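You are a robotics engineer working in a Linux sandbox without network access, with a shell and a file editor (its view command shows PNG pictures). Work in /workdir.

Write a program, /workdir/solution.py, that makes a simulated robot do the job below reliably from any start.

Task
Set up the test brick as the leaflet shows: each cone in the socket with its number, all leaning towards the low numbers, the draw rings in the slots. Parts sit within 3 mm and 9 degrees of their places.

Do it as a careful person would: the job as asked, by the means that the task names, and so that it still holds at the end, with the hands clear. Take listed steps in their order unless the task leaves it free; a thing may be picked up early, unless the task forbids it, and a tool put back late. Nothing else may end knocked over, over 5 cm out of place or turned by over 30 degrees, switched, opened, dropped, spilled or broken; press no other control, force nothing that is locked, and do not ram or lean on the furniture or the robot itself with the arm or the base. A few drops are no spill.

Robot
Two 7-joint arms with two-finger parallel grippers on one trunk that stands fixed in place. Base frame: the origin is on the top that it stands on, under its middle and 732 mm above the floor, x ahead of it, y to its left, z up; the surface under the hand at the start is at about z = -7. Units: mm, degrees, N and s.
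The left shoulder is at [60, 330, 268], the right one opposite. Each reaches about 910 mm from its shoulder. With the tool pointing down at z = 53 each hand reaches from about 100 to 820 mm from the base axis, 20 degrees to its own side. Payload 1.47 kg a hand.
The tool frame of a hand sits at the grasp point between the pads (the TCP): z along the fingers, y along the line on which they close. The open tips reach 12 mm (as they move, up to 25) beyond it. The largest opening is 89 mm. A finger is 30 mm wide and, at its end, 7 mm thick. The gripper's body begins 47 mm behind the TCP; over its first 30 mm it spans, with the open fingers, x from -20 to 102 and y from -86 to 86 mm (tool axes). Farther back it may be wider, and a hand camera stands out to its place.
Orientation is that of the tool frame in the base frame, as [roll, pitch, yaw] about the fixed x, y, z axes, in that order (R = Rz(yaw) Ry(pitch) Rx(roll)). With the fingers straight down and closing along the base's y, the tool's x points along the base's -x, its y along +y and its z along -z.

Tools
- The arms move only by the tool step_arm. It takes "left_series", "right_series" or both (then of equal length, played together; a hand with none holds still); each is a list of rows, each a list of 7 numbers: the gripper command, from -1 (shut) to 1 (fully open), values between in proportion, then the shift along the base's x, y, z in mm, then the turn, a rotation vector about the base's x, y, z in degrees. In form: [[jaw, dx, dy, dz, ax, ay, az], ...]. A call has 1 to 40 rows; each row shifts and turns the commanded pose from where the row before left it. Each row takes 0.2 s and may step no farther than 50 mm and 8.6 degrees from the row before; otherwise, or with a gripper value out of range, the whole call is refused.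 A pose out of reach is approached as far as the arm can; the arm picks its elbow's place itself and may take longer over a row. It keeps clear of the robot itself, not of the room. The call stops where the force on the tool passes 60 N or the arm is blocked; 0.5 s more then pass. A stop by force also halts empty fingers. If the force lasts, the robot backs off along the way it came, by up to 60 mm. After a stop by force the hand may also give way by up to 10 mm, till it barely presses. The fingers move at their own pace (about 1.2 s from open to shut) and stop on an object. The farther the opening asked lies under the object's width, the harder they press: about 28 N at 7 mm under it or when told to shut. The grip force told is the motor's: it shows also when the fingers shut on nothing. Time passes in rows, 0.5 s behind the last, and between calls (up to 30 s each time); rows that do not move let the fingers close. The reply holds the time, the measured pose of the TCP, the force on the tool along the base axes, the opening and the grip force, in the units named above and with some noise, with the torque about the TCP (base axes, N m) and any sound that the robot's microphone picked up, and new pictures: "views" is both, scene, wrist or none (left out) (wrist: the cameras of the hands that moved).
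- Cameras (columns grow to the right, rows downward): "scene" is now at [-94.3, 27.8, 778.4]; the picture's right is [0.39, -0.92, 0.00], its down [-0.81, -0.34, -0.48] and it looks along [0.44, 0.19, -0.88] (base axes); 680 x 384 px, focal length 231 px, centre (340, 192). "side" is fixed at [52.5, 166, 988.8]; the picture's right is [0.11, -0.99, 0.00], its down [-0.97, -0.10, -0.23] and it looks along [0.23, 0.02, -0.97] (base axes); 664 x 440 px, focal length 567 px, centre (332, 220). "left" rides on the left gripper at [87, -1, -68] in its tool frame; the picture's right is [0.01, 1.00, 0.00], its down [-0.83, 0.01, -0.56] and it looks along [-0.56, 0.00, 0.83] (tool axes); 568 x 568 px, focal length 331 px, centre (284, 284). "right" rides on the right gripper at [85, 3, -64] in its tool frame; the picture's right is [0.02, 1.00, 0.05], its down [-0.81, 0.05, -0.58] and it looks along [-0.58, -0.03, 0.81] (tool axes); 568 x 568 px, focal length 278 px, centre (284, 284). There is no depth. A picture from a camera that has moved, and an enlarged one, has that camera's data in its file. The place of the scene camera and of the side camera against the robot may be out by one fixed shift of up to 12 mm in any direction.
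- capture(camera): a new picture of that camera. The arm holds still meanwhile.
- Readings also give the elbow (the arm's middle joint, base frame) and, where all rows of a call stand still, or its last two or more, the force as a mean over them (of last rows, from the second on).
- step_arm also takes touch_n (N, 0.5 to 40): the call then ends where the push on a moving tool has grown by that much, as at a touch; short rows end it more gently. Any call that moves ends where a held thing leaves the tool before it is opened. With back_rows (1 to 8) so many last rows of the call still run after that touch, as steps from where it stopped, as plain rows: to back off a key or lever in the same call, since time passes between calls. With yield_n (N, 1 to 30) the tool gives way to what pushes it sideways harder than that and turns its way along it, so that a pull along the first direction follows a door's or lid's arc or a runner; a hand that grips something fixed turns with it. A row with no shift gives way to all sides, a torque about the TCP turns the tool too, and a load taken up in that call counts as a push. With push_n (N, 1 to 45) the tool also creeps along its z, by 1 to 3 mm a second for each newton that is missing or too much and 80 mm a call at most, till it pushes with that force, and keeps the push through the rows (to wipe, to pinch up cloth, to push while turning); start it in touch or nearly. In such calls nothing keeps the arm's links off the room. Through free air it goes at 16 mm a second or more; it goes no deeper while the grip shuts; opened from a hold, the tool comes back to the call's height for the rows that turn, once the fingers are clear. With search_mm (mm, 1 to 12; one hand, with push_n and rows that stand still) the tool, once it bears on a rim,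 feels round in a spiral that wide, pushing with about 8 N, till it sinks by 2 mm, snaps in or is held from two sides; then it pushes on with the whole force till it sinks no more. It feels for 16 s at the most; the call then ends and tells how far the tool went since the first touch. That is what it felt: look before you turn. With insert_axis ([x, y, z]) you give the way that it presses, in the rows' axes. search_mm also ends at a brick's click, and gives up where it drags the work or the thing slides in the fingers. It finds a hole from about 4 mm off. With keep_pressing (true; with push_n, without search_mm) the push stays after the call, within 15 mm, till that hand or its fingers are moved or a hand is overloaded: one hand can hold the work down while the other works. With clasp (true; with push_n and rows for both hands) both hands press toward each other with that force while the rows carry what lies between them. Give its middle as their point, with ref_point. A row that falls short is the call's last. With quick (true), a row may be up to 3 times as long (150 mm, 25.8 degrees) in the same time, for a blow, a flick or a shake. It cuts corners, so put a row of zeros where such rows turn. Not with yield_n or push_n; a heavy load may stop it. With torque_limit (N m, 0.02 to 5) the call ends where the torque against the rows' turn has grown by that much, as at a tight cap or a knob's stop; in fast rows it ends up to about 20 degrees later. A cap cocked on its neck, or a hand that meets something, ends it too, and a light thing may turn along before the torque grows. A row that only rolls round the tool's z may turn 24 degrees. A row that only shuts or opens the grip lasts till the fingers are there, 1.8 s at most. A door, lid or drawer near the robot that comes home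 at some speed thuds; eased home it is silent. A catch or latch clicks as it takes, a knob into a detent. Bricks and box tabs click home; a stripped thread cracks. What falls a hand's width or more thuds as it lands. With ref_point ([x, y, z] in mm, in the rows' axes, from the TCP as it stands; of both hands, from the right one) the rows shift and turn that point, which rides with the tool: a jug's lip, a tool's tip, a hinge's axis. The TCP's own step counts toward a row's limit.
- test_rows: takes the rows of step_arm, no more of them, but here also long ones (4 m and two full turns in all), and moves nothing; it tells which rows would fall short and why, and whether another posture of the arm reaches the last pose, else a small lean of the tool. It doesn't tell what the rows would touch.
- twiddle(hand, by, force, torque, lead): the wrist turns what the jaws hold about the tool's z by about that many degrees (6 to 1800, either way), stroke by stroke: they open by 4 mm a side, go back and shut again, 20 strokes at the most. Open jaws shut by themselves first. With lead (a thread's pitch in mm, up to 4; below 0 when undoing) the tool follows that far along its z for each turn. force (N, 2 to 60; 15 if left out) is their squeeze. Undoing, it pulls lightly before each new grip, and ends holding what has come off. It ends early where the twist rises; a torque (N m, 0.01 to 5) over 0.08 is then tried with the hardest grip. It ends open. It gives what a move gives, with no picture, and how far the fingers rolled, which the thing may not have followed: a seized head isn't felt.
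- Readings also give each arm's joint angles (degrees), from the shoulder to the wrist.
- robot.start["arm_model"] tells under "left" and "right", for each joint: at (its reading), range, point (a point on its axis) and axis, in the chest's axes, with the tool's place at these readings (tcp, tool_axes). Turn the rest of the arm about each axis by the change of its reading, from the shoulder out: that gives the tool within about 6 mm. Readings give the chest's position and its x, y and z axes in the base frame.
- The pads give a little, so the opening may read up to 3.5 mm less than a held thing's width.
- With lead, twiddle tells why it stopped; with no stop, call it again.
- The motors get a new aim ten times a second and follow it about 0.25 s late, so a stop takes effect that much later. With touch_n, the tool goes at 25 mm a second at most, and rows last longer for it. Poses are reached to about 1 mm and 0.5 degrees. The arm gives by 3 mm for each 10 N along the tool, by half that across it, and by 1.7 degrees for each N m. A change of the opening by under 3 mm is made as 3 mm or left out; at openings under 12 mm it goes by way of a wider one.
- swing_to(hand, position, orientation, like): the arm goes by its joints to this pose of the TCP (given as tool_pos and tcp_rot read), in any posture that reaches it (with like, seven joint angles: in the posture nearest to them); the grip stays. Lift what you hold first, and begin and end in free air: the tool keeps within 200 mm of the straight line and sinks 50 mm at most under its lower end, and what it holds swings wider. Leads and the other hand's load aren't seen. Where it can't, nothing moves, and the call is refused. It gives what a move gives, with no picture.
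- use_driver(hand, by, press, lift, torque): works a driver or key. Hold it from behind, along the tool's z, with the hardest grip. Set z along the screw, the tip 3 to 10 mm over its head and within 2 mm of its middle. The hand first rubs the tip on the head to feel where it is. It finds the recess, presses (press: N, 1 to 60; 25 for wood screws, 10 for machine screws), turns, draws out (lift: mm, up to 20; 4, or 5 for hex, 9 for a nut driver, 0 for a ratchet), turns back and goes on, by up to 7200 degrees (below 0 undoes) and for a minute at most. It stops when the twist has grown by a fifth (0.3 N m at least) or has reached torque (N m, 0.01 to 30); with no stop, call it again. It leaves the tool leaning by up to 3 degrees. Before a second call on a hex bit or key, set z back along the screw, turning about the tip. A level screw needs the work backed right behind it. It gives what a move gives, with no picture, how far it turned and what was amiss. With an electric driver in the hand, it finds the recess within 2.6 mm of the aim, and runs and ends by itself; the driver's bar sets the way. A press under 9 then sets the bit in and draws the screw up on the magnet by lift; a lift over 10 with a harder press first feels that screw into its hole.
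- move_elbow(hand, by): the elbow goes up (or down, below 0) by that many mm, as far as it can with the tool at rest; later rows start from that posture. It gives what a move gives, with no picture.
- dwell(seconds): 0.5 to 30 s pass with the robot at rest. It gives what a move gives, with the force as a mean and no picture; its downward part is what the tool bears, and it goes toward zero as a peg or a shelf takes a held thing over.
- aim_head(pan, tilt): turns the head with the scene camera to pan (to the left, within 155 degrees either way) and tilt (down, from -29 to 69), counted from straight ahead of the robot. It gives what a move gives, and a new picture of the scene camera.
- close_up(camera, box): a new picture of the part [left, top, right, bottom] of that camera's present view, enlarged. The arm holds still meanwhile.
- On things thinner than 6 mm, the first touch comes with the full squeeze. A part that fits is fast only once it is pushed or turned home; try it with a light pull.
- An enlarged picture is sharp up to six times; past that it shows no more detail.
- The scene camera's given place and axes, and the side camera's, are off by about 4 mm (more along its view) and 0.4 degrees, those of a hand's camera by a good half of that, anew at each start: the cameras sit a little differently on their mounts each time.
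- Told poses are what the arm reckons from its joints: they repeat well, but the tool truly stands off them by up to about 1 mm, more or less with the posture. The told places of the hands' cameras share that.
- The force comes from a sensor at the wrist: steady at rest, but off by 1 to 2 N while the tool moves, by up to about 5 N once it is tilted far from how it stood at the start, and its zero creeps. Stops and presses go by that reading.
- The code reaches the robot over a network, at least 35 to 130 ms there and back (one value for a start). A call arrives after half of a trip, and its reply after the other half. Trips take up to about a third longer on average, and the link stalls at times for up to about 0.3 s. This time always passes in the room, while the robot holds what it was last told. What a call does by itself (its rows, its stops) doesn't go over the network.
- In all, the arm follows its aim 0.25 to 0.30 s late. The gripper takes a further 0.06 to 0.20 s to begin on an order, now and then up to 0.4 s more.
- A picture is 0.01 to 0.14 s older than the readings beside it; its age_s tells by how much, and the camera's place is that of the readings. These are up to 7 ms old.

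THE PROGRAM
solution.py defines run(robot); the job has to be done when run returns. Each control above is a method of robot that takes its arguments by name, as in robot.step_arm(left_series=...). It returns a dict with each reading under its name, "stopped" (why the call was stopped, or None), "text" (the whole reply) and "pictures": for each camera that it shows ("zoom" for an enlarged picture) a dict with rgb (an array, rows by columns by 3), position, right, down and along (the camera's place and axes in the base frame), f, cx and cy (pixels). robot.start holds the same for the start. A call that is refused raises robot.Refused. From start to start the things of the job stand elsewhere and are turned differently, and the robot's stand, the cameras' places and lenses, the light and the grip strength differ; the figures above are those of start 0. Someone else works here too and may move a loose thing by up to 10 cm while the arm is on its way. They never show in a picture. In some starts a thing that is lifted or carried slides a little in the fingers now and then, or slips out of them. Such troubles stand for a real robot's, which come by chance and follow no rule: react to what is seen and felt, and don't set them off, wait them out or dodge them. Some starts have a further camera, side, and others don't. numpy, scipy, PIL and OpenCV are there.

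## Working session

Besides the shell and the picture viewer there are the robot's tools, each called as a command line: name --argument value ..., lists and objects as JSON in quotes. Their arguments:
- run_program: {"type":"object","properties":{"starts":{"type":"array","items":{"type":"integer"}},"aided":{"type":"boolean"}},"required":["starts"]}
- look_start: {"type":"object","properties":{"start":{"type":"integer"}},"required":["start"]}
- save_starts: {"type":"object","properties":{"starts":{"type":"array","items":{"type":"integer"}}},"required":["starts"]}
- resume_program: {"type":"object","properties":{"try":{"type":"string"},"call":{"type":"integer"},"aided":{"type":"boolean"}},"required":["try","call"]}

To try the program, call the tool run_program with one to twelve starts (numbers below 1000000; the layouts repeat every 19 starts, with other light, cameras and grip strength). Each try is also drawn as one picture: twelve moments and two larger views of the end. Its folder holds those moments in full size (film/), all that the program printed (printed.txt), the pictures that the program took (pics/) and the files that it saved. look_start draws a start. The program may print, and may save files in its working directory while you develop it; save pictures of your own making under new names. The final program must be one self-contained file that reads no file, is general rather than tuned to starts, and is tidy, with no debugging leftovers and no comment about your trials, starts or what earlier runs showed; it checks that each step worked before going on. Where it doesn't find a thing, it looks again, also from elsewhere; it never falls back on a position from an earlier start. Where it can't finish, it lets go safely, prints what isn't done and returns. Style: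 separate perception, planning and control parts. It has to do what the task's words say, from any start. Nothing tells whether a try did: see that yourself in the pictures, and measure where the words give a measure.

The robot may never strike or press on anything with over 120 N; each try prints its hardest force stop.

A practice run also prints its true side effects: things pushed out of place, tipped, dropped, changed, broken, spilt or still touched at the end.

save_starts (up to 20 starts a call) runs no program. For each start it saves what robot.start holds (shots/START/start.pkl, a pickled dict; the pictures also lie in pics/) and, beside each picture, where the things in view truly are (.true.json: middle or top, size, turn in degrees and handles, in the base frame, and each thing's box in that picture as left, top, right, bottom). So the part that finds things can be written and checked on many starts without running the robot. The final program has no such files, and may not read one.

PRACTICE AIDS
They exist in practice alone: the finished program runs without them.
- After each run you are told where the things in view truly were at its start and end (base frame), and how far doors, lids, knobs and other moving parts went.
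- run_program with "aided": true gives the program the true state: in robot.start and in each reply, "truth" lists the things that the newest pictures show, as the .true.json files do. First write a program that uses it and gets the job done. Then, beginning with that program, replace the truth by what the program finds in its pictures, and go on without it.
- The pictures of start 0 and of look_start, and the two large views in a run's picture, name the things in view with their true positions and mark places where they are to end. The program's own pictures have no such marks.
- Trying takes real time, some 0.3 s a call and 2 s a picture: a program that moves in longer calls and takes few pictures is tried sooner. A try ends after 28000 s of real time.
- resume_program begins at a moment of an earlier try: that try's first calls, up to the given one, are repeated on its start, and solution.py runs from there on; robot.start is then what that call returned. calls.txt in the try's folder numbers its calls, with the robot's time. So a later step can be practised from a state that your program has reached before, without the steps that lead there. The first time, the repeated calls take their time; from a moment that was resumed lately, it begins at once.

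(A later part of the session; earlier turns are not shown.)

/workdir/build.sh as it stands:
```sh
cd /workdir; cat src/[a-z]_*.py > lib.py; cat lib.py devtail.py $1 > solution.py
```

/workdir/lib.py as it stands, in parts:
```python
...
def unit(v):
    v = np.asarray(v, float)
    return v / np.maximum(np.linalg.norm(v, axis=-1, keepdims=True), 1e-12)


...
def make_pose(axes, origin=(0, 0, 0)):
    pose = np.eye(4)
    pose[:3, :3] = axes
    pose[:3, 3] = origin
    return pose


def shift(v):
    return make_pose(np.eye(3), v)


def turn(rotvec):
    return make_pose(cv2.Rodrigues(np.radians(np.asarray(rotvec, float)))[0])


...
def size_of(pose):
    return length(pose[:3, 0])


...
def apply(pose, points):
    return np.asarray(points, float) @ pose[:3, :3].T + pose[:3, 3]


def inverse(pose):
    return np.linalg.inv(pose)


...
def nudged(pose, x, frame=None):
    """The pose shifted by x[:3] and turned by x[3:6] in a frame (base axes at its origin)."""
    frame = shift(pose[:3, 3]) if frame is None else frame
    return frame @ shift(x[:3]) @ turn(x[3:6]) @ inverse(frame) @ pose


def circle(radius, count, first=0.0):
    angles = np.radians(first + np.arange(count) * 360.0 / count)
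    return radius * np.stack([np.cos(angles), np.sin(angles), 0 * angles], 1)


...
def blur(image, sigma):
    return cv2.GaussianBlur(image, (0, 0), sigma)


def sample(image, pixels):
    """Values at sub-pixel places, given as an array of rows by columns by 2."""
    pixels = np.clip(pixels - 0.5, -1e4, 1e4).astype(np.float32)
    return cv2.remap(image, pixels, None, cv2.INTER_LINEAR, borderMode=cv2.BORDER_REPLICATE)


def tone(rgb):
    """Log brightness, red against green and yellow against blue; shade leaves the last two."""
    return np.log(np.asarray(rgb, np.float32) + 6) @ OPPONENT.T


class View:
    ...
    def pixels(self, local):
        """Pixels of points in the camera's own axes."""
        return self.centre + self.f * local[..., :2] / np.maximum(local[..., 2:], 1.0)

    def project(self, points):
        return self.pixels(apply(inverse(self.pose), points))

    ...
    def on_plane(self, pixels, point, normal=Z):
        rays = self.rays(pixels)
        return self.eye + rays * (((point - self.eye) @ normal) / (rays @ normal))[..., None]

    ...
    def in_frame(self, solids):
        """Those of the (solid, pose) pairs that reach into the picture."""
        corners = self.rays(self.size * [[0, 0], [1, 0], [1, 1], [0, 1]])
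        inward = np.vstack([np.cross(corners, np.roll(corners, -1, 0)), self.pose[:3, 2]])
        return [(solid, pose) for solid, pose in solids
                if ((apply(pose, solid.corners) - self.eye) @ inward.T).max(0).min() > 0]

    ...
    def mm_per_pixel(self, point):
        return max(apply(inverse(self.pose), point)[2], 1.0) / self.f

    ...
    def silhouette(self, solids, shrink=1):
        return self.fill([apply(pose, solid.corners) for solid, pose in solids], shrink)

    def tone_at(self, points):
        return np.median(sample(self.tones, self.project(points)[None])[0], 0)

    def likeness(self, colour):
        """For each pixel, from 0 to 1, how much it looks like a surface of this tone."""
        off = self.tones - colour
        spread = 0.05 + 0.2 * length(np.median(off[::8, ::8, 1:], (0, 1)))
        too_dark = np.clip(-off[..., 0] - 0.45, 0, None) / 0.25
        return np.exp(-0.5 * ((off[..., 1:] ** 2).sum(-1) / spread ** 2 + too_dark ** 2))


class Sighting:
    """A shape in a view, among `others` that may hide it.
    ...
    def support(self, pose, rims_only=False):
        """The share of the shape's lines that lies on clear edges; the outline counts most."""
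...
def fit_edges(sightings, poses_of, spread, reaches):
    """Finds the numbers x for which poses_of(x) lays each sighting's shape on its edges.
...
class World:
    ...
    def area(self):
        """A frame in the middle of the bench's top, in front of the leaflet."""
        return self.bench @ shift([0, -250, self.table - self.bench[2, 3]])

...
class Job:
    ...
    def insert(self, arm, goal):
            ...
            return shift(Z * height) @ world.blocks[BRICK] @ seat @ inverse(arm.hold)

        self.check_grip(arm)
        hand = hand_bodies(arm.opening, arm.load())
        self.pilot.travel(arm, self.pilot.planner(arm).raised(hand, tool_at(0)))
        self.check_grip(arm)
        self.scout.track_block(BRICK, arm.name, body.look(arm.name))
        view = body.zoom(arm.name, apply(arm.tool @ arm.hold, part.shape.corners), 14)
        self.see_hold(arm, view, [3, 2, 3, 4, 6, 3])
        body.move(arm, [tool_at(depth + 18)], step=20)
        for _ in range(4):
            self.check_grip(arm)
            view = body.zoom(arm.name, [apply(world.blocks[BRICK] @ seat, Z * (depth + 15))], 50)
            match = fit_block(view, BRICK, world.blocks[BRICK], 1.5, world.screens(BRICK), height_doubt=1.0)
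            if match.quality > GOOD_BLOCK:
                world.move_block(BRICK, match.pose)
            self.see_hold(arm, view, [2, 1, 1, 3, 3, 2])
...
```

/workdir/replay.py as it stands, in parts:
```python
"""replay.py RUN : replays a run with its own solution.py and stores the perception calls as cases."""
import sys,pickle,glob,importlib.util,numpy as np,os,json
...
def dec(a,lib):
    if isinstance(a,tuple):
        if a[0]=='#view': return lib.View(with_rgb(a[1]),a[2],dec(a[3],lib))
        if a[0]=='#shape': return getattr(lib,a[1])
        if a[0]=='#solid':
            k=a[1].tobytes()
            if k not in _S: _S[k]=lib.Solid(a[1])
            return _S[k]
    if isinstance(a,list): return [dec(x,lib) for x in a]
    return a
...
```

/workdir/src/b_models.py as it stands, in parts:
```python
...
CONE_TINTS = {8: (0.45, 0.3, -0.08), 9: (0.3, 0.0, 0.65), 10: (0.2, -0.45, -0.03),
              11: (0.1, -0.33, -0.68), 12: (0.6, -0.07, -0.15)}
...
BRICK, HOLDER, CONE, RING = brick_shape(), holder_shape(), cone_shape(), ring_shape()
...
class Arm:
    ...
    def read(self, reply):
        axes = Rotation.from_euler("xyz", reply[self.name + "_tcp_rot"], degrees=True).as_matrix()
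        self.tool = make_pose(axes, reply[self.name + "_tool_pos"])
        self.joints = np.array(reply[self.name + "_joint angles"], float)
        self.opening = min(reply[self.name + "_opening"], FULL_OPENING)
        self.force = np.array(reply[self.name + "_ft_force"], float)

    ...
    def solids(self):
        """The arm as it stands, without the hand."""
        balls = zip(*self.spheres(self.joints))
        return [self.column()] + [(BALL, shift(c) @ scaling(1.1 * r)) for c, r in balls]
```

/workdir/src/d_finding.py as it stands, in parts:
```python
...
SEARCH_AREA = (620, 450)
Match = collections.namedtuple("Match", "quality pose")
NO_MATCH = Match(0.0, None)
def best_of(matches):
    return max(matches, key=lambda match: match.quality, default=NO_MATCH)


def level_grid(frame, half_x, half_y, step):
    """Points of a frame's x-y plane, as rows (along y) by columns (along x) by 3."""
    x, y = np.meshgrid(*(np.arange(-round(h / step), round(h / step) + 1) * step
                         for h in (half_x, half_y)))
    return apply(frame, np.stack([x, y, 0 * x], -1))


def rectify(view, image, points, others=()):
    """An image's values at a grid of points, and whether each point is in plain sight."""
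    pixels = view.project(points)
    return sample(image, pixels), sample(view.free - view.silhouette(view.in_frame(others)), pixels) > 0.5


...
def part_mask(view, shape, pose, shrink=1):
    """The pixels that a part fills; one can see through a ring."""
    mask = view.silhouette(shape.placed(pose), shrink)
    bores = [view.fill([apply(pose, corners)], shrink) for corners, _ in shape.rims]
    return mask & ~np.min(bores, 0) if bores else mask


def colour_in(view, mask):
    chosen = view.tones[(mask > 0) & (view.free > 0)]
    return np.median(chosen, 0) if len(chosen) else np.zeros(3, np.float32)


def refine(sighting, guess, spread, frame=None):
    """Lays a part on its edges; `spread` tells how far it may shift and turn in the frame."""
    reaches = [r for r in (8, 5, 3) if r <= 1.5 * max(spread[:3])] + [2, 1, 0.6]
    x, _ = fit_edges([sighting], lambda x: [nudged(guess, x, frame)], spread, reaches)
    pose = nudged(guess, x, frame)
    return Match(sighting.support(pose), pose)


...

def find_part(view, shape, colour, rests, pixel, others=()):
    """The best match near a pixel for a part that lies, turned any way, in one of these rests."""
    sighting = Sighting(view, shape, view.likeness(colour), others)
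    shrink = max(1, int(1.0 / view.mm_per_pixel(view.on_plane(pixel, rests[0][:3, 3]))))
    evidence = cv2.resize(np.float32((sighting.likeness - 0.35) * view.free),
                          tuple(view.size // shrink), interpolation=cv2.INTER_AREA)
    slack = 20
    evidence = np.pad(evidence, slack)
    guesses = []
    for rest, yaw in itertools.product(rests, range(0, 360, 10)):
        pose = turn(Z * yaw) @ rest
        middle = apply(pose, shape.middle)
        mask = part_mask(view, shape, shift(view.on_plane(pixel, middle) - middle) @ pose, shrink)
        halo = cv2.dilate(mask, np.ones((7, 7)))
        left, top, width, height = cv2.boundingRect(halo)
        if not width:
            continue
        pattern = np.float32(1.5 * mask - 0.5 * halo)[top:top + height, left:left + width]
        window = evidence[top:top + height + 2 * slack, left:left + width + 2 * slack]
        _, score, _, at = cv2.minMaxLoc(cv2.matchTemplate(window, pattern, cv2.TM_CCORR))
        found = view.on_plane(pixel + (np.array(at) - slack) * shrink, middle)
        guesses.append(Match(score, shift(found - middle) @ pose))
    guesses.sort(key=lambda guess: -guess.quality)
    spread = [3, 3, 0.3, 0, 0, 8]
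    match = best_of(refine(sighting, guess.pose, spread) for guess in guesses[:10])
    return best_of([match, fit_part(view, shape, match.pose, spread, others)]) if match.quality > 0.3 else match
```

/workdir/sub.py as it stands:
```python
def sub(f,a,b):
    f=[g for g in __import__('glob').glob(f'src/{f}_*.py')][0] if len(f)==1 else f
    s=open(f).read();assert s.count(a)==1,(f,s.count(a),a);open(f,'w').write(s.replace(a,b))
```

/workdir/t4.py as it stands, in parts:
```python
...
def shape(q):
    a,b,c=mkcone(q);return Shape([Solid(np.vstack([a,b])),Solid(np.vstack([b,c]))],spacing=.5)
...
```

```bash
cd /workdir; python - <<'E'
from sub import sub
s=open('src/d_finding.py').read()
a=s.index('def refine(');b=s.index('def find_part(')
new='''def refine(sightings, guess, spread, reach, frame=None):
    """Lays a part on the edges within reach; `spread` tells how far it may shift and turn."""
    def poses(x):
        return [nudged(guess, x, frame)] * len(sightings)

    x, _ = fit_edges(sightings, poses, spread, [r for r in (8, 5, 3, 2, 1, 0.6) if r <= reach])
    return Match(np.mean([s.support(pose) for s, pose in zip(sightings, poses(x))]), poses(x)[0])


def polish(sightings, guess, spread, frame=None):
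    """The best fit near a guess; a poor one is shaken, as it may have caught on a wrong edge."""
    best = best_of(refine(sightings, guess, spread, reach, frame) for reach in (1, 2 * max(spread[:3])))
    for k, jolt in enumerate(np.random.default_rng(0).normal(size=(36, 6)) * spread):
        if best.quality > 0.97 - k / 600:
            break
        start = nudged(guess, jolt, frame) if k % 3 == 2 else nudged(best.pose, jolt / 2, frame)
        rival = refine(sightings, start, spread, 3 if k % 3 else 2, frame)
        if rival.quality > best.quality + 0.01:
            best = rival
    return best


def fit_part(view, shape, guess, spread, others=(), frame=None):
    """Refines the pose of a part that is known to within a few mm."""
    likeness = view.likeness(colour_in(view, part_mask(view, shape, guess)))
    return polish([Sighting(view, shape, likeness, others)], guess, spread, frame)


def find_cone_in_hole(view, floor, others):
    """The match and the colour of a cone that stands, turned any way, on a hole's floor."""
    colour = view.tone_at(apply(floor, np.vstack([circle(3, 6) + Z * z for z in range(16, 34, 3)])))
    sightings = [Sighting(view, CONE, view.likeness(colour), others)]
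    rough = best_of(refine(sightings, floor @ turn(Z * yaw), RESTING, 5) for yaw in range(0, 360, 20))
    match = best_of(fit_part(view, CONE, rough.pose @ turn(Z * yaw), RESTING, others)
                    for yaw in ((0,) if rough.quality > 0.9 else (0, 120, 240)))
    return match, colour_in(view, part_mask(view, CONE, match.pose))


def name_cones(colours):
    """For the tones of some cones in the same light, which of CONE_TINTS each one has."""
    known = np.array(list(CONE_TINTS.values()))
    return min(itertools.permutations(range(len(known)), len(colours)),
               key=lambda order: np.var(colours - known[list(order)], 0) @ [0.1, 1, 1])


def find_blobs(view, tint, area, others):
    """Small patches that differ from the bench by about this tint, the likeliest first.

    Each is given by its middle in the picture and its colour.
    """
    tones, seen = rectify(view, view.tones, level_grid(area, *SEARCH_AREA, 8), others)
    bench = np.median(tones[seen], 0) if seen.sum() > 10 else np.median(view.tones, (0, 1))
    ground = view.background(110 / view.mm_per_pixel(view.on_plane(view.size / 2, area[:3, 3])))
    weights = np.float32([0.3, 1, 0.7])
    off, wanted = (view.tones - ground) * weights, (bench + tint - ground) * weights
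    scale = np.maximum(np.linalg.norm(wanted, axis=-1), 0.15)
    share = (off * unit(wanted)).sum(-1) / scale
    astray = np.linalg.norm(np.cross(off, unit(wanted)), axis=-1) / scale
    score = np.minimum(share, 1.2) - astray / np.maximum(share, 1)
    screens = [pair for pair in view.in_frame(others) if pair[0] not in BRICK.solids + HOLDER.solids]
    mask = np.uint8((score > 0.25) & (view.free > view.silhouette(screens)))
    count, labels, stats, middles = cv2.connectedComponentsWithStats(
        cv2.morphologyEx(mask, cv2.MORPH_OPEN, np.ones((2, 2))))
    blobs = []
    for k in range(1, count):
        point = view.on_plane(middles[k], area[:3, 3] + 25 * Z)
        extent = stats[k, cv2.CC_STAT_AREA] * view.mm_per_pixel(point) ** 2
        if 120 < extent < 6000 and np.all(np.abs(apply(inverse(area), point)[:2]) < SEARCH_AREA):
            merit = score[labels == k].mean() * min(extent, 600)
            blobs.append((merit, middles[k], colour_in(view, labels == k)))
    return [blob[1:] for blob in sorted(blobs, key=lambda blob: -blob[0])]


'''
s=s[:a]+new+s[b:]
a=s.index("    spread = [3, 3, 0.3, 0, 0, 8]")
s=s[:a]+'''    match = best_of(refine([sighting], guess.pose, RESTING, 3) for guess in guesses[:16])
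    return polish([sighting], match.pose, RESTING) if match.quality > 0.3 else match


def find_tumbled(views, shape, blobs, others):
    """The match of a part that may lean any way, from its blob in views of different sides."""
    sightings = [Sighting(view, shape, view.likeness(colour), others)
                 for view, (_, colour) in zip(views, blobs)]
    rays = [unit(view.rays(pixel)) for view, (pixel, _) in zip(views, blobs)]
    across = [np.eye(3) - np.outer(ray, ray) for ray in rays]
    centre = np.linalg.lstsq(sum(across), sum(a @ view.eye for a, view in zip(across, views)))[0]
    body = (shape.points - 1.5 * shape.out)[::len(shape.points) // 70]
    scale, heart = size_of(others[-1][1]), body.mean(0)
    likenesses = [blur(s.likeness, 1 / s.view.mm_per_pixel(centre)) for s in sightings]
    random = np.random.default_rng(0)
    turns, places = Rotation.random(600, random), np.tile(centre, (600, 1))
    for keep, jolt in ((300, 5.0), (150, 3.0), (80, 2.0), (40, 1.2)):
        family = np.repeat(np.arange(len(places)), 40)
        jolts = random.normal(size=(len(family), 6)) * jolt
        jolts[::40] = 0
        turns = Rotation.from_rotvec(3 * jolts[:, 3:], degrees=True) * turns[family]
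        places = places[family] + jolts[:, :3]
        points = scale * (body - heart) @ turns.as_matrix().swapaxes(1, 2) + places[:, None]
        score = sum(sample(likeness, view.project(points)).mean(1)
                    for view, likeness in zip(views, likenesses)).reshape(-1, 40)
        fittest = np.argsort(-score.max(1))[:keep]
        chosen = 40 * fittest + score.argmax(1)[fittest]
        turns, places = turns[chosen], places[chosen]
    rough = best_of(refine(sightings, make_pose(scale * axes, place) @ shift(-heart), LOOSE, 5)
                    for axes, place in zip(turns.as_matrix(), places))
    return polish(sightings, rough.pose, LOOSE)
'''
s=s.replace("blobs, others):\n    \"\"\"The match of a part that may","blobs, scale, others):\n    \"\"\"The match of a part that may").replace("scale, heart = size_of(others[-1][1]), body.mean(0)","heart = body.mean(0)")
s=s.replace('''Match = collections''','''# How far a part may be from a guess: shifts along and turns about x, y and z.
RESTING, SEATED, LOOSE = [3, 3, 0.5, 0, 0, 8], [1.5, 1.5, 0.7, 5, 5, 5], [3, 3, 3, 8, 8, 8]
Match = collections''')
open('src/d_finding.py','w').write(s)
sub('c','''    def likeness(self''','''    def background(self, width):
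        """The tones of the picture with all things removed that are well under `width` pixels."""
        size = np.maximum(self.size * min(1.0, 21 / width), 8).astype(int)
        small = cv2.resize(np.uint8(self.rgb), tuple(size), interpolation=cv2.INTER_AREA)
        return tone(cv2.resize(cv2.medianBlur(small, 21), tuple(self.size)))

    def likeness(self''')
sub('h',"[3, 2, 3, 4, 6, 3]","[4, 2, 5, 5, 6, 3]")
sub('replay.py',"""            if k not in _S:""","""            for sh in (lib.BRICK,lib.HOLDER):
                if a[1].shape==(8,3) and np.abs(a[1]-sh.solids[0].corners).max()<1: return sh.solids[0]
            if k not in _S:""")
E
sh build.sh; export OMP_NUM_THREADS=1; time (python ev.py fit_part,find_cone_in_hole '010*' '' .85 > a.txt & python ev.py fit_part,find_cone_in_hole '00[89]*' '' .85 > b.txt; wait); cat a.txt b.txt | grep -v "find_part"
```

```text
runs/010_start105 33 read_holder firing cone 0.82 [ 1.07  0.9  -0.4   2.1 ]
runs/010_start105 37 read_holder firing cone 0.89 [-3.51 -1.53 -0.83  6.07]
runs/010_start105 151 confirm firing cone 0.32 [   2.12   -7.16   -0.41 -120.7 ]
runs/010_start105 156 confirm firing cone 0.85 [   7.75   -6.98   -0.26 -127.48]
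runs/010_start105 160 confirm firing cone 0.3 [   6.07   -6.01    0.2  -112.46]
runs/010_start105 165 confirm firing cone 0.95 [   5.06   -4.37   -0.97 -118.05]
runs/010_start105 169 confirm firing cone 0.35 [   7.18   -5.62   -0.5  -130.21]
runs/010_start106 27 read_holder firing cone 0.71 [  4.87  -7.55   1.74 -24.67]
runs/010_start106 27 read_holder firing cone 0.57 [ 9.49 -9.69  1.75 -7.38]
runs/010_start106 31 read_holder firing cone 0.33 [ 4.47 -8.56  2.07 67.2 ]
runs/010_start110 26 read_holder firing cone 0.67 [ -0.1    1.27   0.29 -32.3 ]
read_holder firing cone 80 [0.33 0.9  0.96 0.99 0.99]
confirm firing cone 92 [0.3  0.97 0.99 1.   1.  ]
see_hold firing cone 60 [0.87 0.96 0.99 1.   1.  ]
confirm draw ring 45 [0.94 0.96 0.98 0.99 0.99]
see_hold draw ring 30 [0.94 0.96 0.99 0.99 1.  ]
runs/008_start1 117 read_holder firing cone 0.97 [-0.5   0.51 -1.06  5.29]
runs/009_start4 25 read_holder firing cone 0.6 [ 6.98  2.36 -0.1  37.76]
runs/009_start4 125 confirm firing cone 0.52 [ 0.76 -0.41 -0.15 -1.09]
runs/009_start4 136 confirm firing cone 0.49 [ 0.79 -0.38  0.11  0.5 ]
runs/009_start4 147 confirm firing cone 0.52 [ 1.14 -0.76 -0.01  1.74]
runs/009_start6 32 read_holder firing cone 0.91 [  11.67   -5.58   -0.68 -109.86]
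runs/009_start6 36 read_holder firing cone 0.93 [-2.49  0.18 -0.95 -6.17]
runs/009_start8 30 read_holder firing cone 0.53 [ -2.65  -1.7    0.03 -52.51]
read_holder firing cone 100 [0.53 0.91 0.96 0.98 0.99]
confirm firing cone 141 [0.49 0.96 0.99 1.   1.  ]
see_hold firing cone 85 [0.95 0.98 0.99 1.   1.  ]
confirm draw ring 49 [0.93 0.97 0.98 0.99 0.99]
see_hold draw ring 34 [0.95 0.97 0.99 0.99 1.  ]
real	1m31.235s
user	2m25.010s
sys	0m1.784s
```

```bash
cd /workdir && ls && wc -l src/*.py devtail.py && cat src/a_geometry.py src/b_models.py
```

```text
a.txt
b.txt
bench.pkl
build.sh
cal0.pkl
dev.py
devtail.py
ev.py
exp_lib.py
f.sh
lib.py
mont.py
odd.py
pics
replay.py
runs
shots
show.py
solution.py
src
start0
sub.py
t1.py
t10.py
t11.py
t12.py
t13.py
t14.py
t15.py
t16.py
t17.py
t18.py
t19.py
t2.py
t20.py
t3.py
t4.py
t5.py
t6.py
t7.py
t8.py
t9.py
v
  194 src/a_geometry.py
  268 src/b_models.py
  211 src/c_vision.py
  310 src/d_finding.py
   96 src/e_world.py
  230 src/f_planning.py
  172 src/g_control.py
  308 src/h_job.py
   65 devtail.py
 1854 total
"""Sets five firing cones and three draw rings into a test brick.

Units are mm, degrees and N; poses are 4 x 4 matrices in the base frame.
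The parts of this file: geometry, models, perception, planning, control, the job.
"""
import collections
import contextlib
import itertools

import cv2
import numpy as np
from scipy.optimize import linear_sum_assignment
from scipy.spatial import ConvexHull
from scipy.spatial.transform import Rotation

# ======================================================================================
# Geometry
# ======================================================================================

X, Y, Z = np.eye(3)


def unit(v):
    v = np.asarray(v, float)
    return v / np.maximum(np.linalg.norm(v, axis=-1, keepdims=True), 1e-12)


def length(v):
    return float(np.linalg.norm(v))


def make_pose(axes, origin=(0, 0, 0)):
    pose = np.eye(4)
    pose[:3, :3] = axes
    pose[:3, 3] = origin
    return pose


def shift(v):
    return make_pose(np.eye(3), v)


def turn(rotvec):
    return make_pose(cv2.Rodrigues(np.radians(np.asarray(rotvec, float)))[0])


def scaling(factor):
    return np.diag([factor, factor, factor, 1.0])


def size_of(pose):
    return length(pose[:3, 0])


def squared(pose):
    """The pose with unit axes at exact right angles."""
    axes = Rotation.from_matrix(pose[:3, :3] / size_of(pose)).as_matrix()
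    return make_pose(axes, pose[:3, 3])


def upright(origin, yaw):
    return shift(origin) @ turn(Z * yaw)


def apply(pose, points):
    return np.asarray(points, float) @ pose[:3, :3].T + pose[:3, 3]


def inverse(pose):
    return np.linalg.inv(pose)


def heading(v):
    return float(np.degrees(np.arctan2(v[1], v[0])))


def wrap(angle):
    return (angle + 180.0) % 360.0 - 180.0


def angle_between(a, b):
    return float(np.degrees(np.arccos(np.clip(unit(a) @ unit(b), -1, 1))))


def difference(a, b):
    """The shift and the rotation vector, in base axes, that lead from pose a to pose b."""
    spin = Rotation.from_matrix(b[:3, :3] @ a[:3, :3].T).as_rotvec(degrees=True)
    return b[:3, 3] - a[:3, 3], spin


def gap(a, b):
    """Distance and angle between two poses."""
    return tuple(length(d) for d in difference(a, b))


def between(a, b, share):
    return nudged(a, np.concatenate(difference(a, b)) * share)


def nudged(pose, x, frame=None):
    """The pose shifted by x[:3] and turned by x[3:6] in a frame (base axes at its origin)."""
    frame = shift(pose[:3, 3]) if frame is None else frame
    return frame @ shift(x[:3]) @ turn(x[3:6]) @ inverse(frame) @ pose


def circle(radius, count, first=0.0):
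    angles = np.radians(first + np.arange(count) * 360.0 / count)
    return radius * np.stack([np.cos(angles), np.sin(angles), 0 * angles], 1)


def rectangle(width, depth):
    return np.array([[-1, -1, 0], [1, -1, 0], [1, 1, 0], [-1, 1, 0]]) * [width / 2, depth / 2, 0]


class Solid:
    """A convex body: its corners, its faces (normal . p <= offset) and its edges."""

    def __init__(self, corners):
        self.corners = np.asarray(corners, float)
        hull = ConvexHull(self.corners)
        planes, face_of = np.unique(np.round(hull.equations, 6) + 0.0, axis=0, return_inverse=True)
        self.normals, self.offsets = planes[:, :3], -planes[:, 3]
        self.edges = []
        for i, (simplex, neighbours) in enumerate(zip(hull.simplices, hull.neighbors)):
            for k, j in enumerate(neighbours):
                first, second = self.normals[face_of[i]], self.normals[face_of[j]]
                if i < j and first @ second < 0.99999:
                    self.edges.append((*self.corners[np.delete(simplex, k)], first, second))
        between = [np.linspace(a, b, min(int(length(b - a) / 8) + 2, 8))[1:-1]
                   for a, b, _, _ in self.edges]
        self.skeleton = np.vstack([self.corners, *between])

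    @staticmethod
    def box(x, y, z):
        return Solid(list(itertools.product(x, y, z)))

    @staticmethod
    def pillar(radius, bottom, top):
        return Solid(np.vstack([circle(radius, 12) + bottom, circle(radius, 12) + top]))

    def distance(self, points):
        """A lower bound of each point's distance; negative inside."""
        return (points @ self.normals.T - self.offsets).max(-1)

    def entry(self, eye, points, grow):
        """Where each ray from the eye enters the body (1 is at the point); inf if it misses."""
        room = self.offsets + grow - self.normals @ eye
        rate = (points - eye) @ self.normals.T
        rate[np.abs(rate) < 1e-9] = 1e-9
        crossing = room / rate
        enter = np.where(rate < 0, crossing, 0.0).max(1).clip(0)
        leave = np.where(rate > 0, crossing, np.inf).min(1)
        return np.where(enter < leave, enter, np.inf)


class Shape:
    """A body of convex solids, with points along all lines that may show in a picture.

    `rims` are further closed lines, as (corners, normal of the face they lie on); they run
    anticlockwise about that normal and bound a hole or a dark print.
    """

    def __init__(self, solids, rims=(), spacing=1.0):
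        self.solids, self.rims = solids, rims
        self.corners = np.vstack([s.corners for s in solids])
        self.middle = (self.corners.min(0) + self.corners.max(0)) / 2
        lines = [(a, b, m, n, unit(m + n)) for s in solids for a, b, m, n in s.edges]
        edge_count = len(lines)
        for corners, normal in rims:
            for a, b in zip(corners, np.roll(corners, -1, 0)):
                lines.append((a, b, normal, normal, unit(np.cross(normal, b - a))))
        rows, on_rim = [], []
        for index, (a, b, m, n, out) in enumerate(lines):
            count = max(1, round(length(b - a) / spacing))
            for t in (np.arange(count) + 0.5) / count:
                rows.append((a + t * (b - a), unit(b - a), m, n, out))
                on_rim.append(index >= edge_count)
        self.points, self.along, self.face_a, self.face_b, self.out = np.array(rows).swapaxes(0, 1)
        self.on_rim = np.array(on_rim)
        self.sharp = self.on_rim | ((self.face_a * self.face_b).sum(1) < 0.6)

    def placed(self, pose):
        return [(solid, pose) for solid in self.solids]

    def lines_seen(self, eye):
        """Indices of the points that show from the eye, and which of them are on the outline."""
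        sight = eye - self.points
        a, b = (sight * self.face_a).sum(1) > 0, (sight * self.face_b).sum(1) > 0
        index = np.flatnonzero((a != b) | (a & self.sharp))
        points = self.points[index]
        first = np.min([s.entry(eye, points, -0.05) for s in self.solids], 0)
        joined = np.sum([s.distance(points) < 0.05 for s in self.solids], 0) > 1
        shows = self.on_rim[index] | ((first > 1) & ~joined)
        return index[shows], ((a != b)[index] & np.isinf(first))[shows]


# ======================================================================================
# Models. The kit's sizes are nominal; one common scale factor is measured at each start.
# ======================================================================================

BRICK_SIZE = (228.0, 113.6, 31.7)
SOCKETS = [np.array([41.8 * k - 1.9, 25.7, 0.0]) for k in range(-2, 3)]
SLOTS = [np.array([69.6 * k, -32.9, 0.0]) for k in range(-1, 2)]
SOCKET_DEPTH, SLOT_DEPTH = 10.0, 10.0
CHAMFER = ((1.42, 0.0), (0.42, 1.55))  # The play and the depth at its upper and lower edge.

HOLDER_SIZE = (189.0, 95.5, 18.0)
HOLES = [np.array([x, y, 0.0]) for x, y in
         ((-72, 26), (0, 26), (72, 26), (-44, -26), (44, -26))]
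HOLE_RADIUS, HOLE_DEPTH = 11.75, 10.0

CONE_HEIGHT, CONE_FOOT, CONE_LEAN = 74.2, 11.8, 8.8
CONE_RADIUS, CONE_TIP_RADIUS = 10.38, 3.2

RING_RADIUS, RING_BORE, RING_WIDTH, RING_AXLE = 21.9, 15.9, 15.1, 33.2
RING_FOOT = (29.9, 16.0, 18.0)

# How a part's tone differs from the bench's: pink, yellow, green, blue, white; brick red.
CONE_TINTS = {8: (0.45, 0.3, -0.08), 9: (0.3, 0.0, 0.65), 10: (0.2, -0.45, -0.03),
              11: (0.1, -0.33, -0.68), 12: (0.6, -0.07, -0.15)}
RING_TINT = (0.0, 0.5, 0.2)


def brick_shape():
    """Origin in the middle of the top; the numbers rise along x."""
    x, y, z = BRICK_SIZE
    body = Solid.box((-x / 2, x / 2), (-y / 2, y / 2), (-z, 0))
    rims = []
    for play, depth in CHAMFER:
        rims += [circle(CONE_RADIUS + 2 * play, 3) + p - depth * Z for p in SOCKETS]
        rims += [rectangle(*np.add(RING_FOOT[:2], 2 * play)) + p - depth * Z for p in SLOTS]
    return Shape([body], [(rim, Z) for rim in rims], 2.0)


def holder_shape():
    """Origin in the middle of the top."""
    x, y, z = HOLDER_SIZE
    body = Solid.box((-x / 2, x / 2), (-y / 2, y / 2), (-z, 0))
    return Shape([body], [(circle(HOLE_RADIUS, 24) + p, Z) for p in HOLES], 3.0)


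def cone_section(height):
    rise = np.clip((height - CONE_FOOT) / (CONE_HEIGHT - CONE_FOOT), 0, 1)
    radius = CONE_RADIUS + rise * (CONE_TIP_RADIUS - CONE_RADIUS)
    return circle(radius, 3) + [-CONE_LEAN * rise, 0, height]


def cone_shape():
    """Origin in the middle of the sole; the cone leans towards -x."""
    sole, waist, tip = (cone_section(h) for h in (0, CONE_FOOT, CONE_HEIGHT))
    return Shape([Solid(np.vstack([sole, waist])), Solid(np.vstack([waist, tip]))], spacing=0.8)


def ring_shape(bevel=1.6):
    """Origin in the middle of the sole; the ring's axis lies along y."""
    def hoop(radius, y):
        return circle(radius, 36)[:, [0, 2, 1]] + [0, y, RING_AXLE]

    half = RING_WIDTH / 2
    disc = Solid(np.vstack([hoop(RING_RADIUS - bevel, -half), hoop(RING_RADIUS, bevel - half),
                            hoop(RING_RADIUS, half - bevel), hoop(RING_RADIUS - bevel, half)]))
    x, y, z = RING_FOOT
    foot = Solid.box((-x / 2, x / 2), (-y / 2, y / 2), (0, z))
    bores = [(hoop(RING_BORE, -half), -Y), (hoop(RING_BORE, half)[::-1], Y)]
    return Shape([disc, foot], bores, 1.2)


def resting(shape, down):
    """The shape lying on z = 0, on that face of its hull which points most nearly `down`."""
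    hull = Solid(shape.corners)
    face = np.argmax(hull.normals @ down)
    normal = hull.normals[face]
    return shift(Z * hull.offsets[face]) @ turn(unit(np.cross(normal, -Z)) * angle_between(normal, -Z))


BRICK, HOLDER, CONE, RING = brick_shape(), holder_shape(), cone_shape(), ring_shape()
RESTS = {CONE: [resting(CONE, d) for d in (-Z, [-1, 0, -0.07], [5, 8.66, 1.3], [5, -8.66, 1.3])],
         RING: [resting(RING, d) for d in (-Z, Y, [1, 0, -0.22])]}
SYMMETRY = {CONE: (0,), RING: (0, 180)}
BOUNDS = {CONE: CONE.solids,
          RING: [Solid([(x, y, z + RING_AXLE) for x, z, _ in circle(RING_RADIUS + 0.5, 12)
                        for y in (-RING_WIDTH / 2, RING_WIDTH / 2)]), RING.solids[1]]}

HANDS = ("left", "right")
FULL_OPENING, RELEASE, STRAIGHT_ELBOW = 88.8, 10.0, 30.0
PAD_WIDTH, PAD_THICKNESS, PAD_LENGTH = 32.0, 7.0, 41.0
FINGER = [
    Solid.box((-PAD_WIDTH / 2, PAD_WIDTH / 2), (0, PAD_THICKNESS), (-PAD_LENGTH, 0)),
    Solid.box((-9, 9), (PAD_THICKNESS, 14.5), (-45, -8)),
    Solid([(x, y, z) for x in (-14, 14) for y, z in
           ((1, -41), (16, -41), (52, -66), (48, -84), (4, -84))]),
]
PALM = [
    Solid([(x, y, z) for y in (-53, 53) for x, z in
           ((-21, -47), (31, -47), (-38, -130), (38, -130), (-38, -165), (38, -165))]),
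    Solid.box((-59, -30), (-17, 17), (-124, -80)),
    Solid([(x, y, z) for y in (-18, 18) for x, z in
           ((76, -78), (98, -60), (113, -86), (92, -104), (36, -130), (36, -114))]),
]


def tip_reach(opening):
    """How far the fingertips stand beyond the TCP; they swing on 55 mm links."""
    return float(np.sqrt(55.0 ** 2 - (opening / 2 - 9.0) ** 2) - 30.0)


def finger_poses(opening):
    return [turn(Z * side) @ shift([0, opening / 2, tip_reach(opening)]) for side in (0, 180)]


def gripper_solids(tool, opening):
    fingers = [(solid, tool @ pose) for pose in finger_poses(opening) for solid in FINGER]
    return fingers + [(solid, tool) for solid in PALM]


def open_fingers_shape():
    """The ends of the fully open fingers, as a hand camera sees them."""
    tip, inner = 12.0, FULL_OPENING / 2

    def plate(half, sides, short, radius):
        outline = [(half - radius + x, tip - short - radius + z)
                   for x, z in circle(radius, 16)[:5, :2]] + [(half, tip - 34)]
        return Solid([(sign * x, y, z) for x, z in outline for sign in (1, -1) for y in sides])

    layers = ((14.25, (0, 2), 1.5, 2.1), (16, (2, 7), 0, 4.25), (8.5, (7, 13.5), 6.6, 8.1))
    shape = Shape([plate(half, sign * (inner + np.array(sides)), short, radius)
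                   for sign in (1, -1) for half, sides, short, radius in layers])
    shape.sharp[:] = False
    return shape


OPEN_FINGERS = open_fingers_shape()
KNUCKLES = Solid.box((-17, 17), (-90, 90), (-60, -17))

# The leaflet is a board that leans back towards +y, on a prop.
SHEET = np.array([[-205, -94, 0], [205, -94, 0], [205, 55, 259], [-205, 55, 259]], float)
LEAFLET = Shape([Solid(np.vstack([SHEET, SHEET + [0, 1.6, -1.2]]))], spacing=8.0)
LEAFLET_STAND = Solid(np.vstack([SHEET, [[-205, 100, 0], [205, 100, 0]]]))
BALL = Solid(unit([p for p in itertools.product((-1, 0, 1), repeat=3) if any(p)]))
TOP = Solid.box((-2000, 2000), (-2000, 2000), (-500, 0))
LEDGE = 55.0  # The wall is at least this far behind anything that stands on the bench.
WALL = Solid.box((-2000, 2000), (0, 900), (-500, 2000))
COLUMN = Solid.pillar(64, [0, 0, -20], [0, 0, 320])
MAST = [Solid.pillar(48, [0, 0, -20], [0, 0, 85]), Solid.box((-110, 71), (-26, 26), (90, 121)),
        Solid.pillar(21, [0, 0, 120], [-165, 0, 700])]


def camera_pose(picture):
    axes = np.stack([picture[k] for k in ("right", "down", "along")], 1)
    return squared(make_pose(axes, picture["position"]))


class Arm:
    """One arm: its kinematics, its camera, and its state at the latest reading."""

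    def __init__(self, name, start):
        self.name = name
        told = start["arm_model"][name]
        chest = make_pose(np.array(start["chest axes"]).T, start["chest position"])
        self.home = np.array(told["at"])
        self.low, self.high = np.array(told["range"]).T
        self.points = apply(chest, told["point"])
        self.axes = unit(np.array(told["axis"]) @ chest[:3, :3].T)
        self.home_tool = squared(chest @ make_pose(np.array(told["tool_axes"]).T, told["tcp"]))
        self.shoulder = self.points[0]
        self.cross = np.cross(np.eye(3), self.axes[:, None])
        self.read(start)
        self.camera = inverse(self.tool) @ camera_pose(start["pictures"][name])
        self.correction = None
        self.part = self.hold = None

    def read(self, reply):
        axes = Rotation.from_euler("xyz", reply[self.name + "_tcp_rot"], degrees=True).as_matrix()
        self.tool = make_pose(axes, reply[self.name + "_tool_pos"])
        self.joints = np.array(reply[self.name + "_joint angles"], float)
        self.opening = min(reply[self.name + "_opening"], FULL_OPENING)
        self.force = np.array(reply[self.name + "_ft_force"], float)

    def forward(self, joints):
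        """The tool's pose, and a point on each joint's axis with its direction."""
        angles = np.radians(joints - self.home)[:, None, None]
        moves = np.tile(np.eye(4), (7, 1, 1))
        moves[:, :3, :3] += (np.sin(angles) * self.cross
                             + (1 - np.cos(angles)) * self.cross @ self.cross)
        moves[:, :3, 3] = self.points - np.einsum("nij,nj->ni", moves[:, :3, :3], self.points)
        for k in range(1, 7):
            moves[k] = moves[k - 1] @ moves[k]
        points = np.einsum("nij,nj->ni", moves[:, :3, :3], self.points) + moves[:, :3, 3]
        return moves[6] @ self.home_tool, points, np.einsum("nij,nj->ni", moves[:, :3, :3], self.axes)

    def stance(self, pose):
        """A tool pose as bearing, reach, height, two tilts and a twist, seen from the shoulder."""
        offset = pose[:3, 3] - self.shoulder
        local = turn(-Z * heading(offset)) @ pose
        tilt = unit(np.cross(-Z, local[:3, 2])) * angle_between(-Z, local[:3, 2])
        twist = heading((turn(-tilt) @ local)[:3, 0])
        return np.array([heading(offset), length(offset[:2]), pose[2, 3], *tilt[:2], twist])

    def pose(self, stance):
        bearing, reach, height, roll, pitch, twist = stance
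        return (upright(self.shoulder * [1, 1, 0], bearing) @ shift([reach, 0, height])
                @ turn([roll, pitch, 0]) @ turn(Z * twist) @ turn(X * 180))

    def track(self, joints, goal, swivel=1.0):
        """The joint angles after the least motion that brings the tool to the goal, or None.

        A small `swivel` keeps the elbow from swinging sideways unless it has to.
        """
        for _ in range(16):
            tool, points, axes = self.forward(joints)
            spin = cv2.Rodrigues(goal[:3, :3] @ tool[:3, :3].T)[0][:, 0]
            miss = np.concatenate([(goal[:3, 3] - tool[:3, 3]) / 300, spin])
            if length(miss) < 0.004:
                return joints
            slopes = np.vstack([np.cross(axes, tool[:3, 3] - points).T / 300, axes.T])
            ease = np.array([1, 1, swivel, 1, 1, 1, 1])
            for _ in range(3):
                damped = (slopes * ease) @ slopes.T + 3e-4 * np.eye(6)
                step = np.degrees(ease * (slopes.T @ np.linalg.solve(damped, miss)))
                blocked = (joints >= self.high) & (step > 0) | (joints <= self.low) & (step < 0)
                if not blocked.any():
                    break
                ease = ease * ~blocked
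            joints = np.clip(joints + step / max(1, np.abs(step).max() / 25), self.low, self.high)
        return None

    def posture(self, goal):
        """Joint angles that bring the tool to the goal with the elbow as high as may be, or None."""
        bearing, *_, twist = self.stance(goal) * self.axes[0, 2]
        upright_elbow = self.track(np.array([bearing, 0, 0, 100, 0, 80, -twist]), goal, 0.0)
        if upright_elbow is not None or length(apply(goal, -250 * Z) - self.shoulder) > 740:
            return upright_elbow
        return self.track(np.array([bearing + 20, -30, -20, 150, -10, 60, -0.9 * twist]), goal)

    def spheres(self, joints):
        """Centres and radii of spheres that cover the arm, from the shoulder to the wrist."""
        tool, points, axes = self.forward(joints)
        shoulder, upper, elbow, wrist = points[1:5]
        crook = wrist + axes[4] * ((elbow - wrist) @ axes[4])
        chain = [shoulder, elbow, crook, wrist, apply(tool, [0, 0, -265]), apply(tool, [0, 0, -165])]
        links = list(zip(chain, chain[1:], (6, 2, 8, 2, 3), (54, 52, 48, 44, 41)))
        out = axes * np.sign(self.shoulder[1])
        links += [(shoulder, shoulder - 75 * out[1], 1, 56),
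                  (shoulder - 75 * out[1], (shoulder + upper) / 2 - 30 * out[1], 2, 54),
                  (elbow, elbow + 80 * out[3], 1, 54),
                  (elbow + 80 * out[3], 0.6 * crook + 0.4 * wrist + 70 * out[3], 3, 50),
                  (0.4 * crook + 0.6 * wrist, wrist + 70 * out[5], 2, 42)]
        rows = np.array([(*(a + (b - a) * (k + 1) / count), radius)
                         for a, b, count, radius in links for k in range(count)])
        return rows[:, :3], rows[:, 3]

    def load(self):
        """The solids of the part in the hand, in tool axes."""
        return [] if self.part is None else self.part.solids(self.hold)

    def column(self):
        return COLUMN, shift(self.shoulder * [1, 1, 0])

    def solids(self):
        """The arm as it stands, without the hand."""
        balls = zip(*self.spheres(self.joints))
        return [self.column()] + [(BALL, shift(c) @ scaling(1.1 * r)) for c, r in balls]
```

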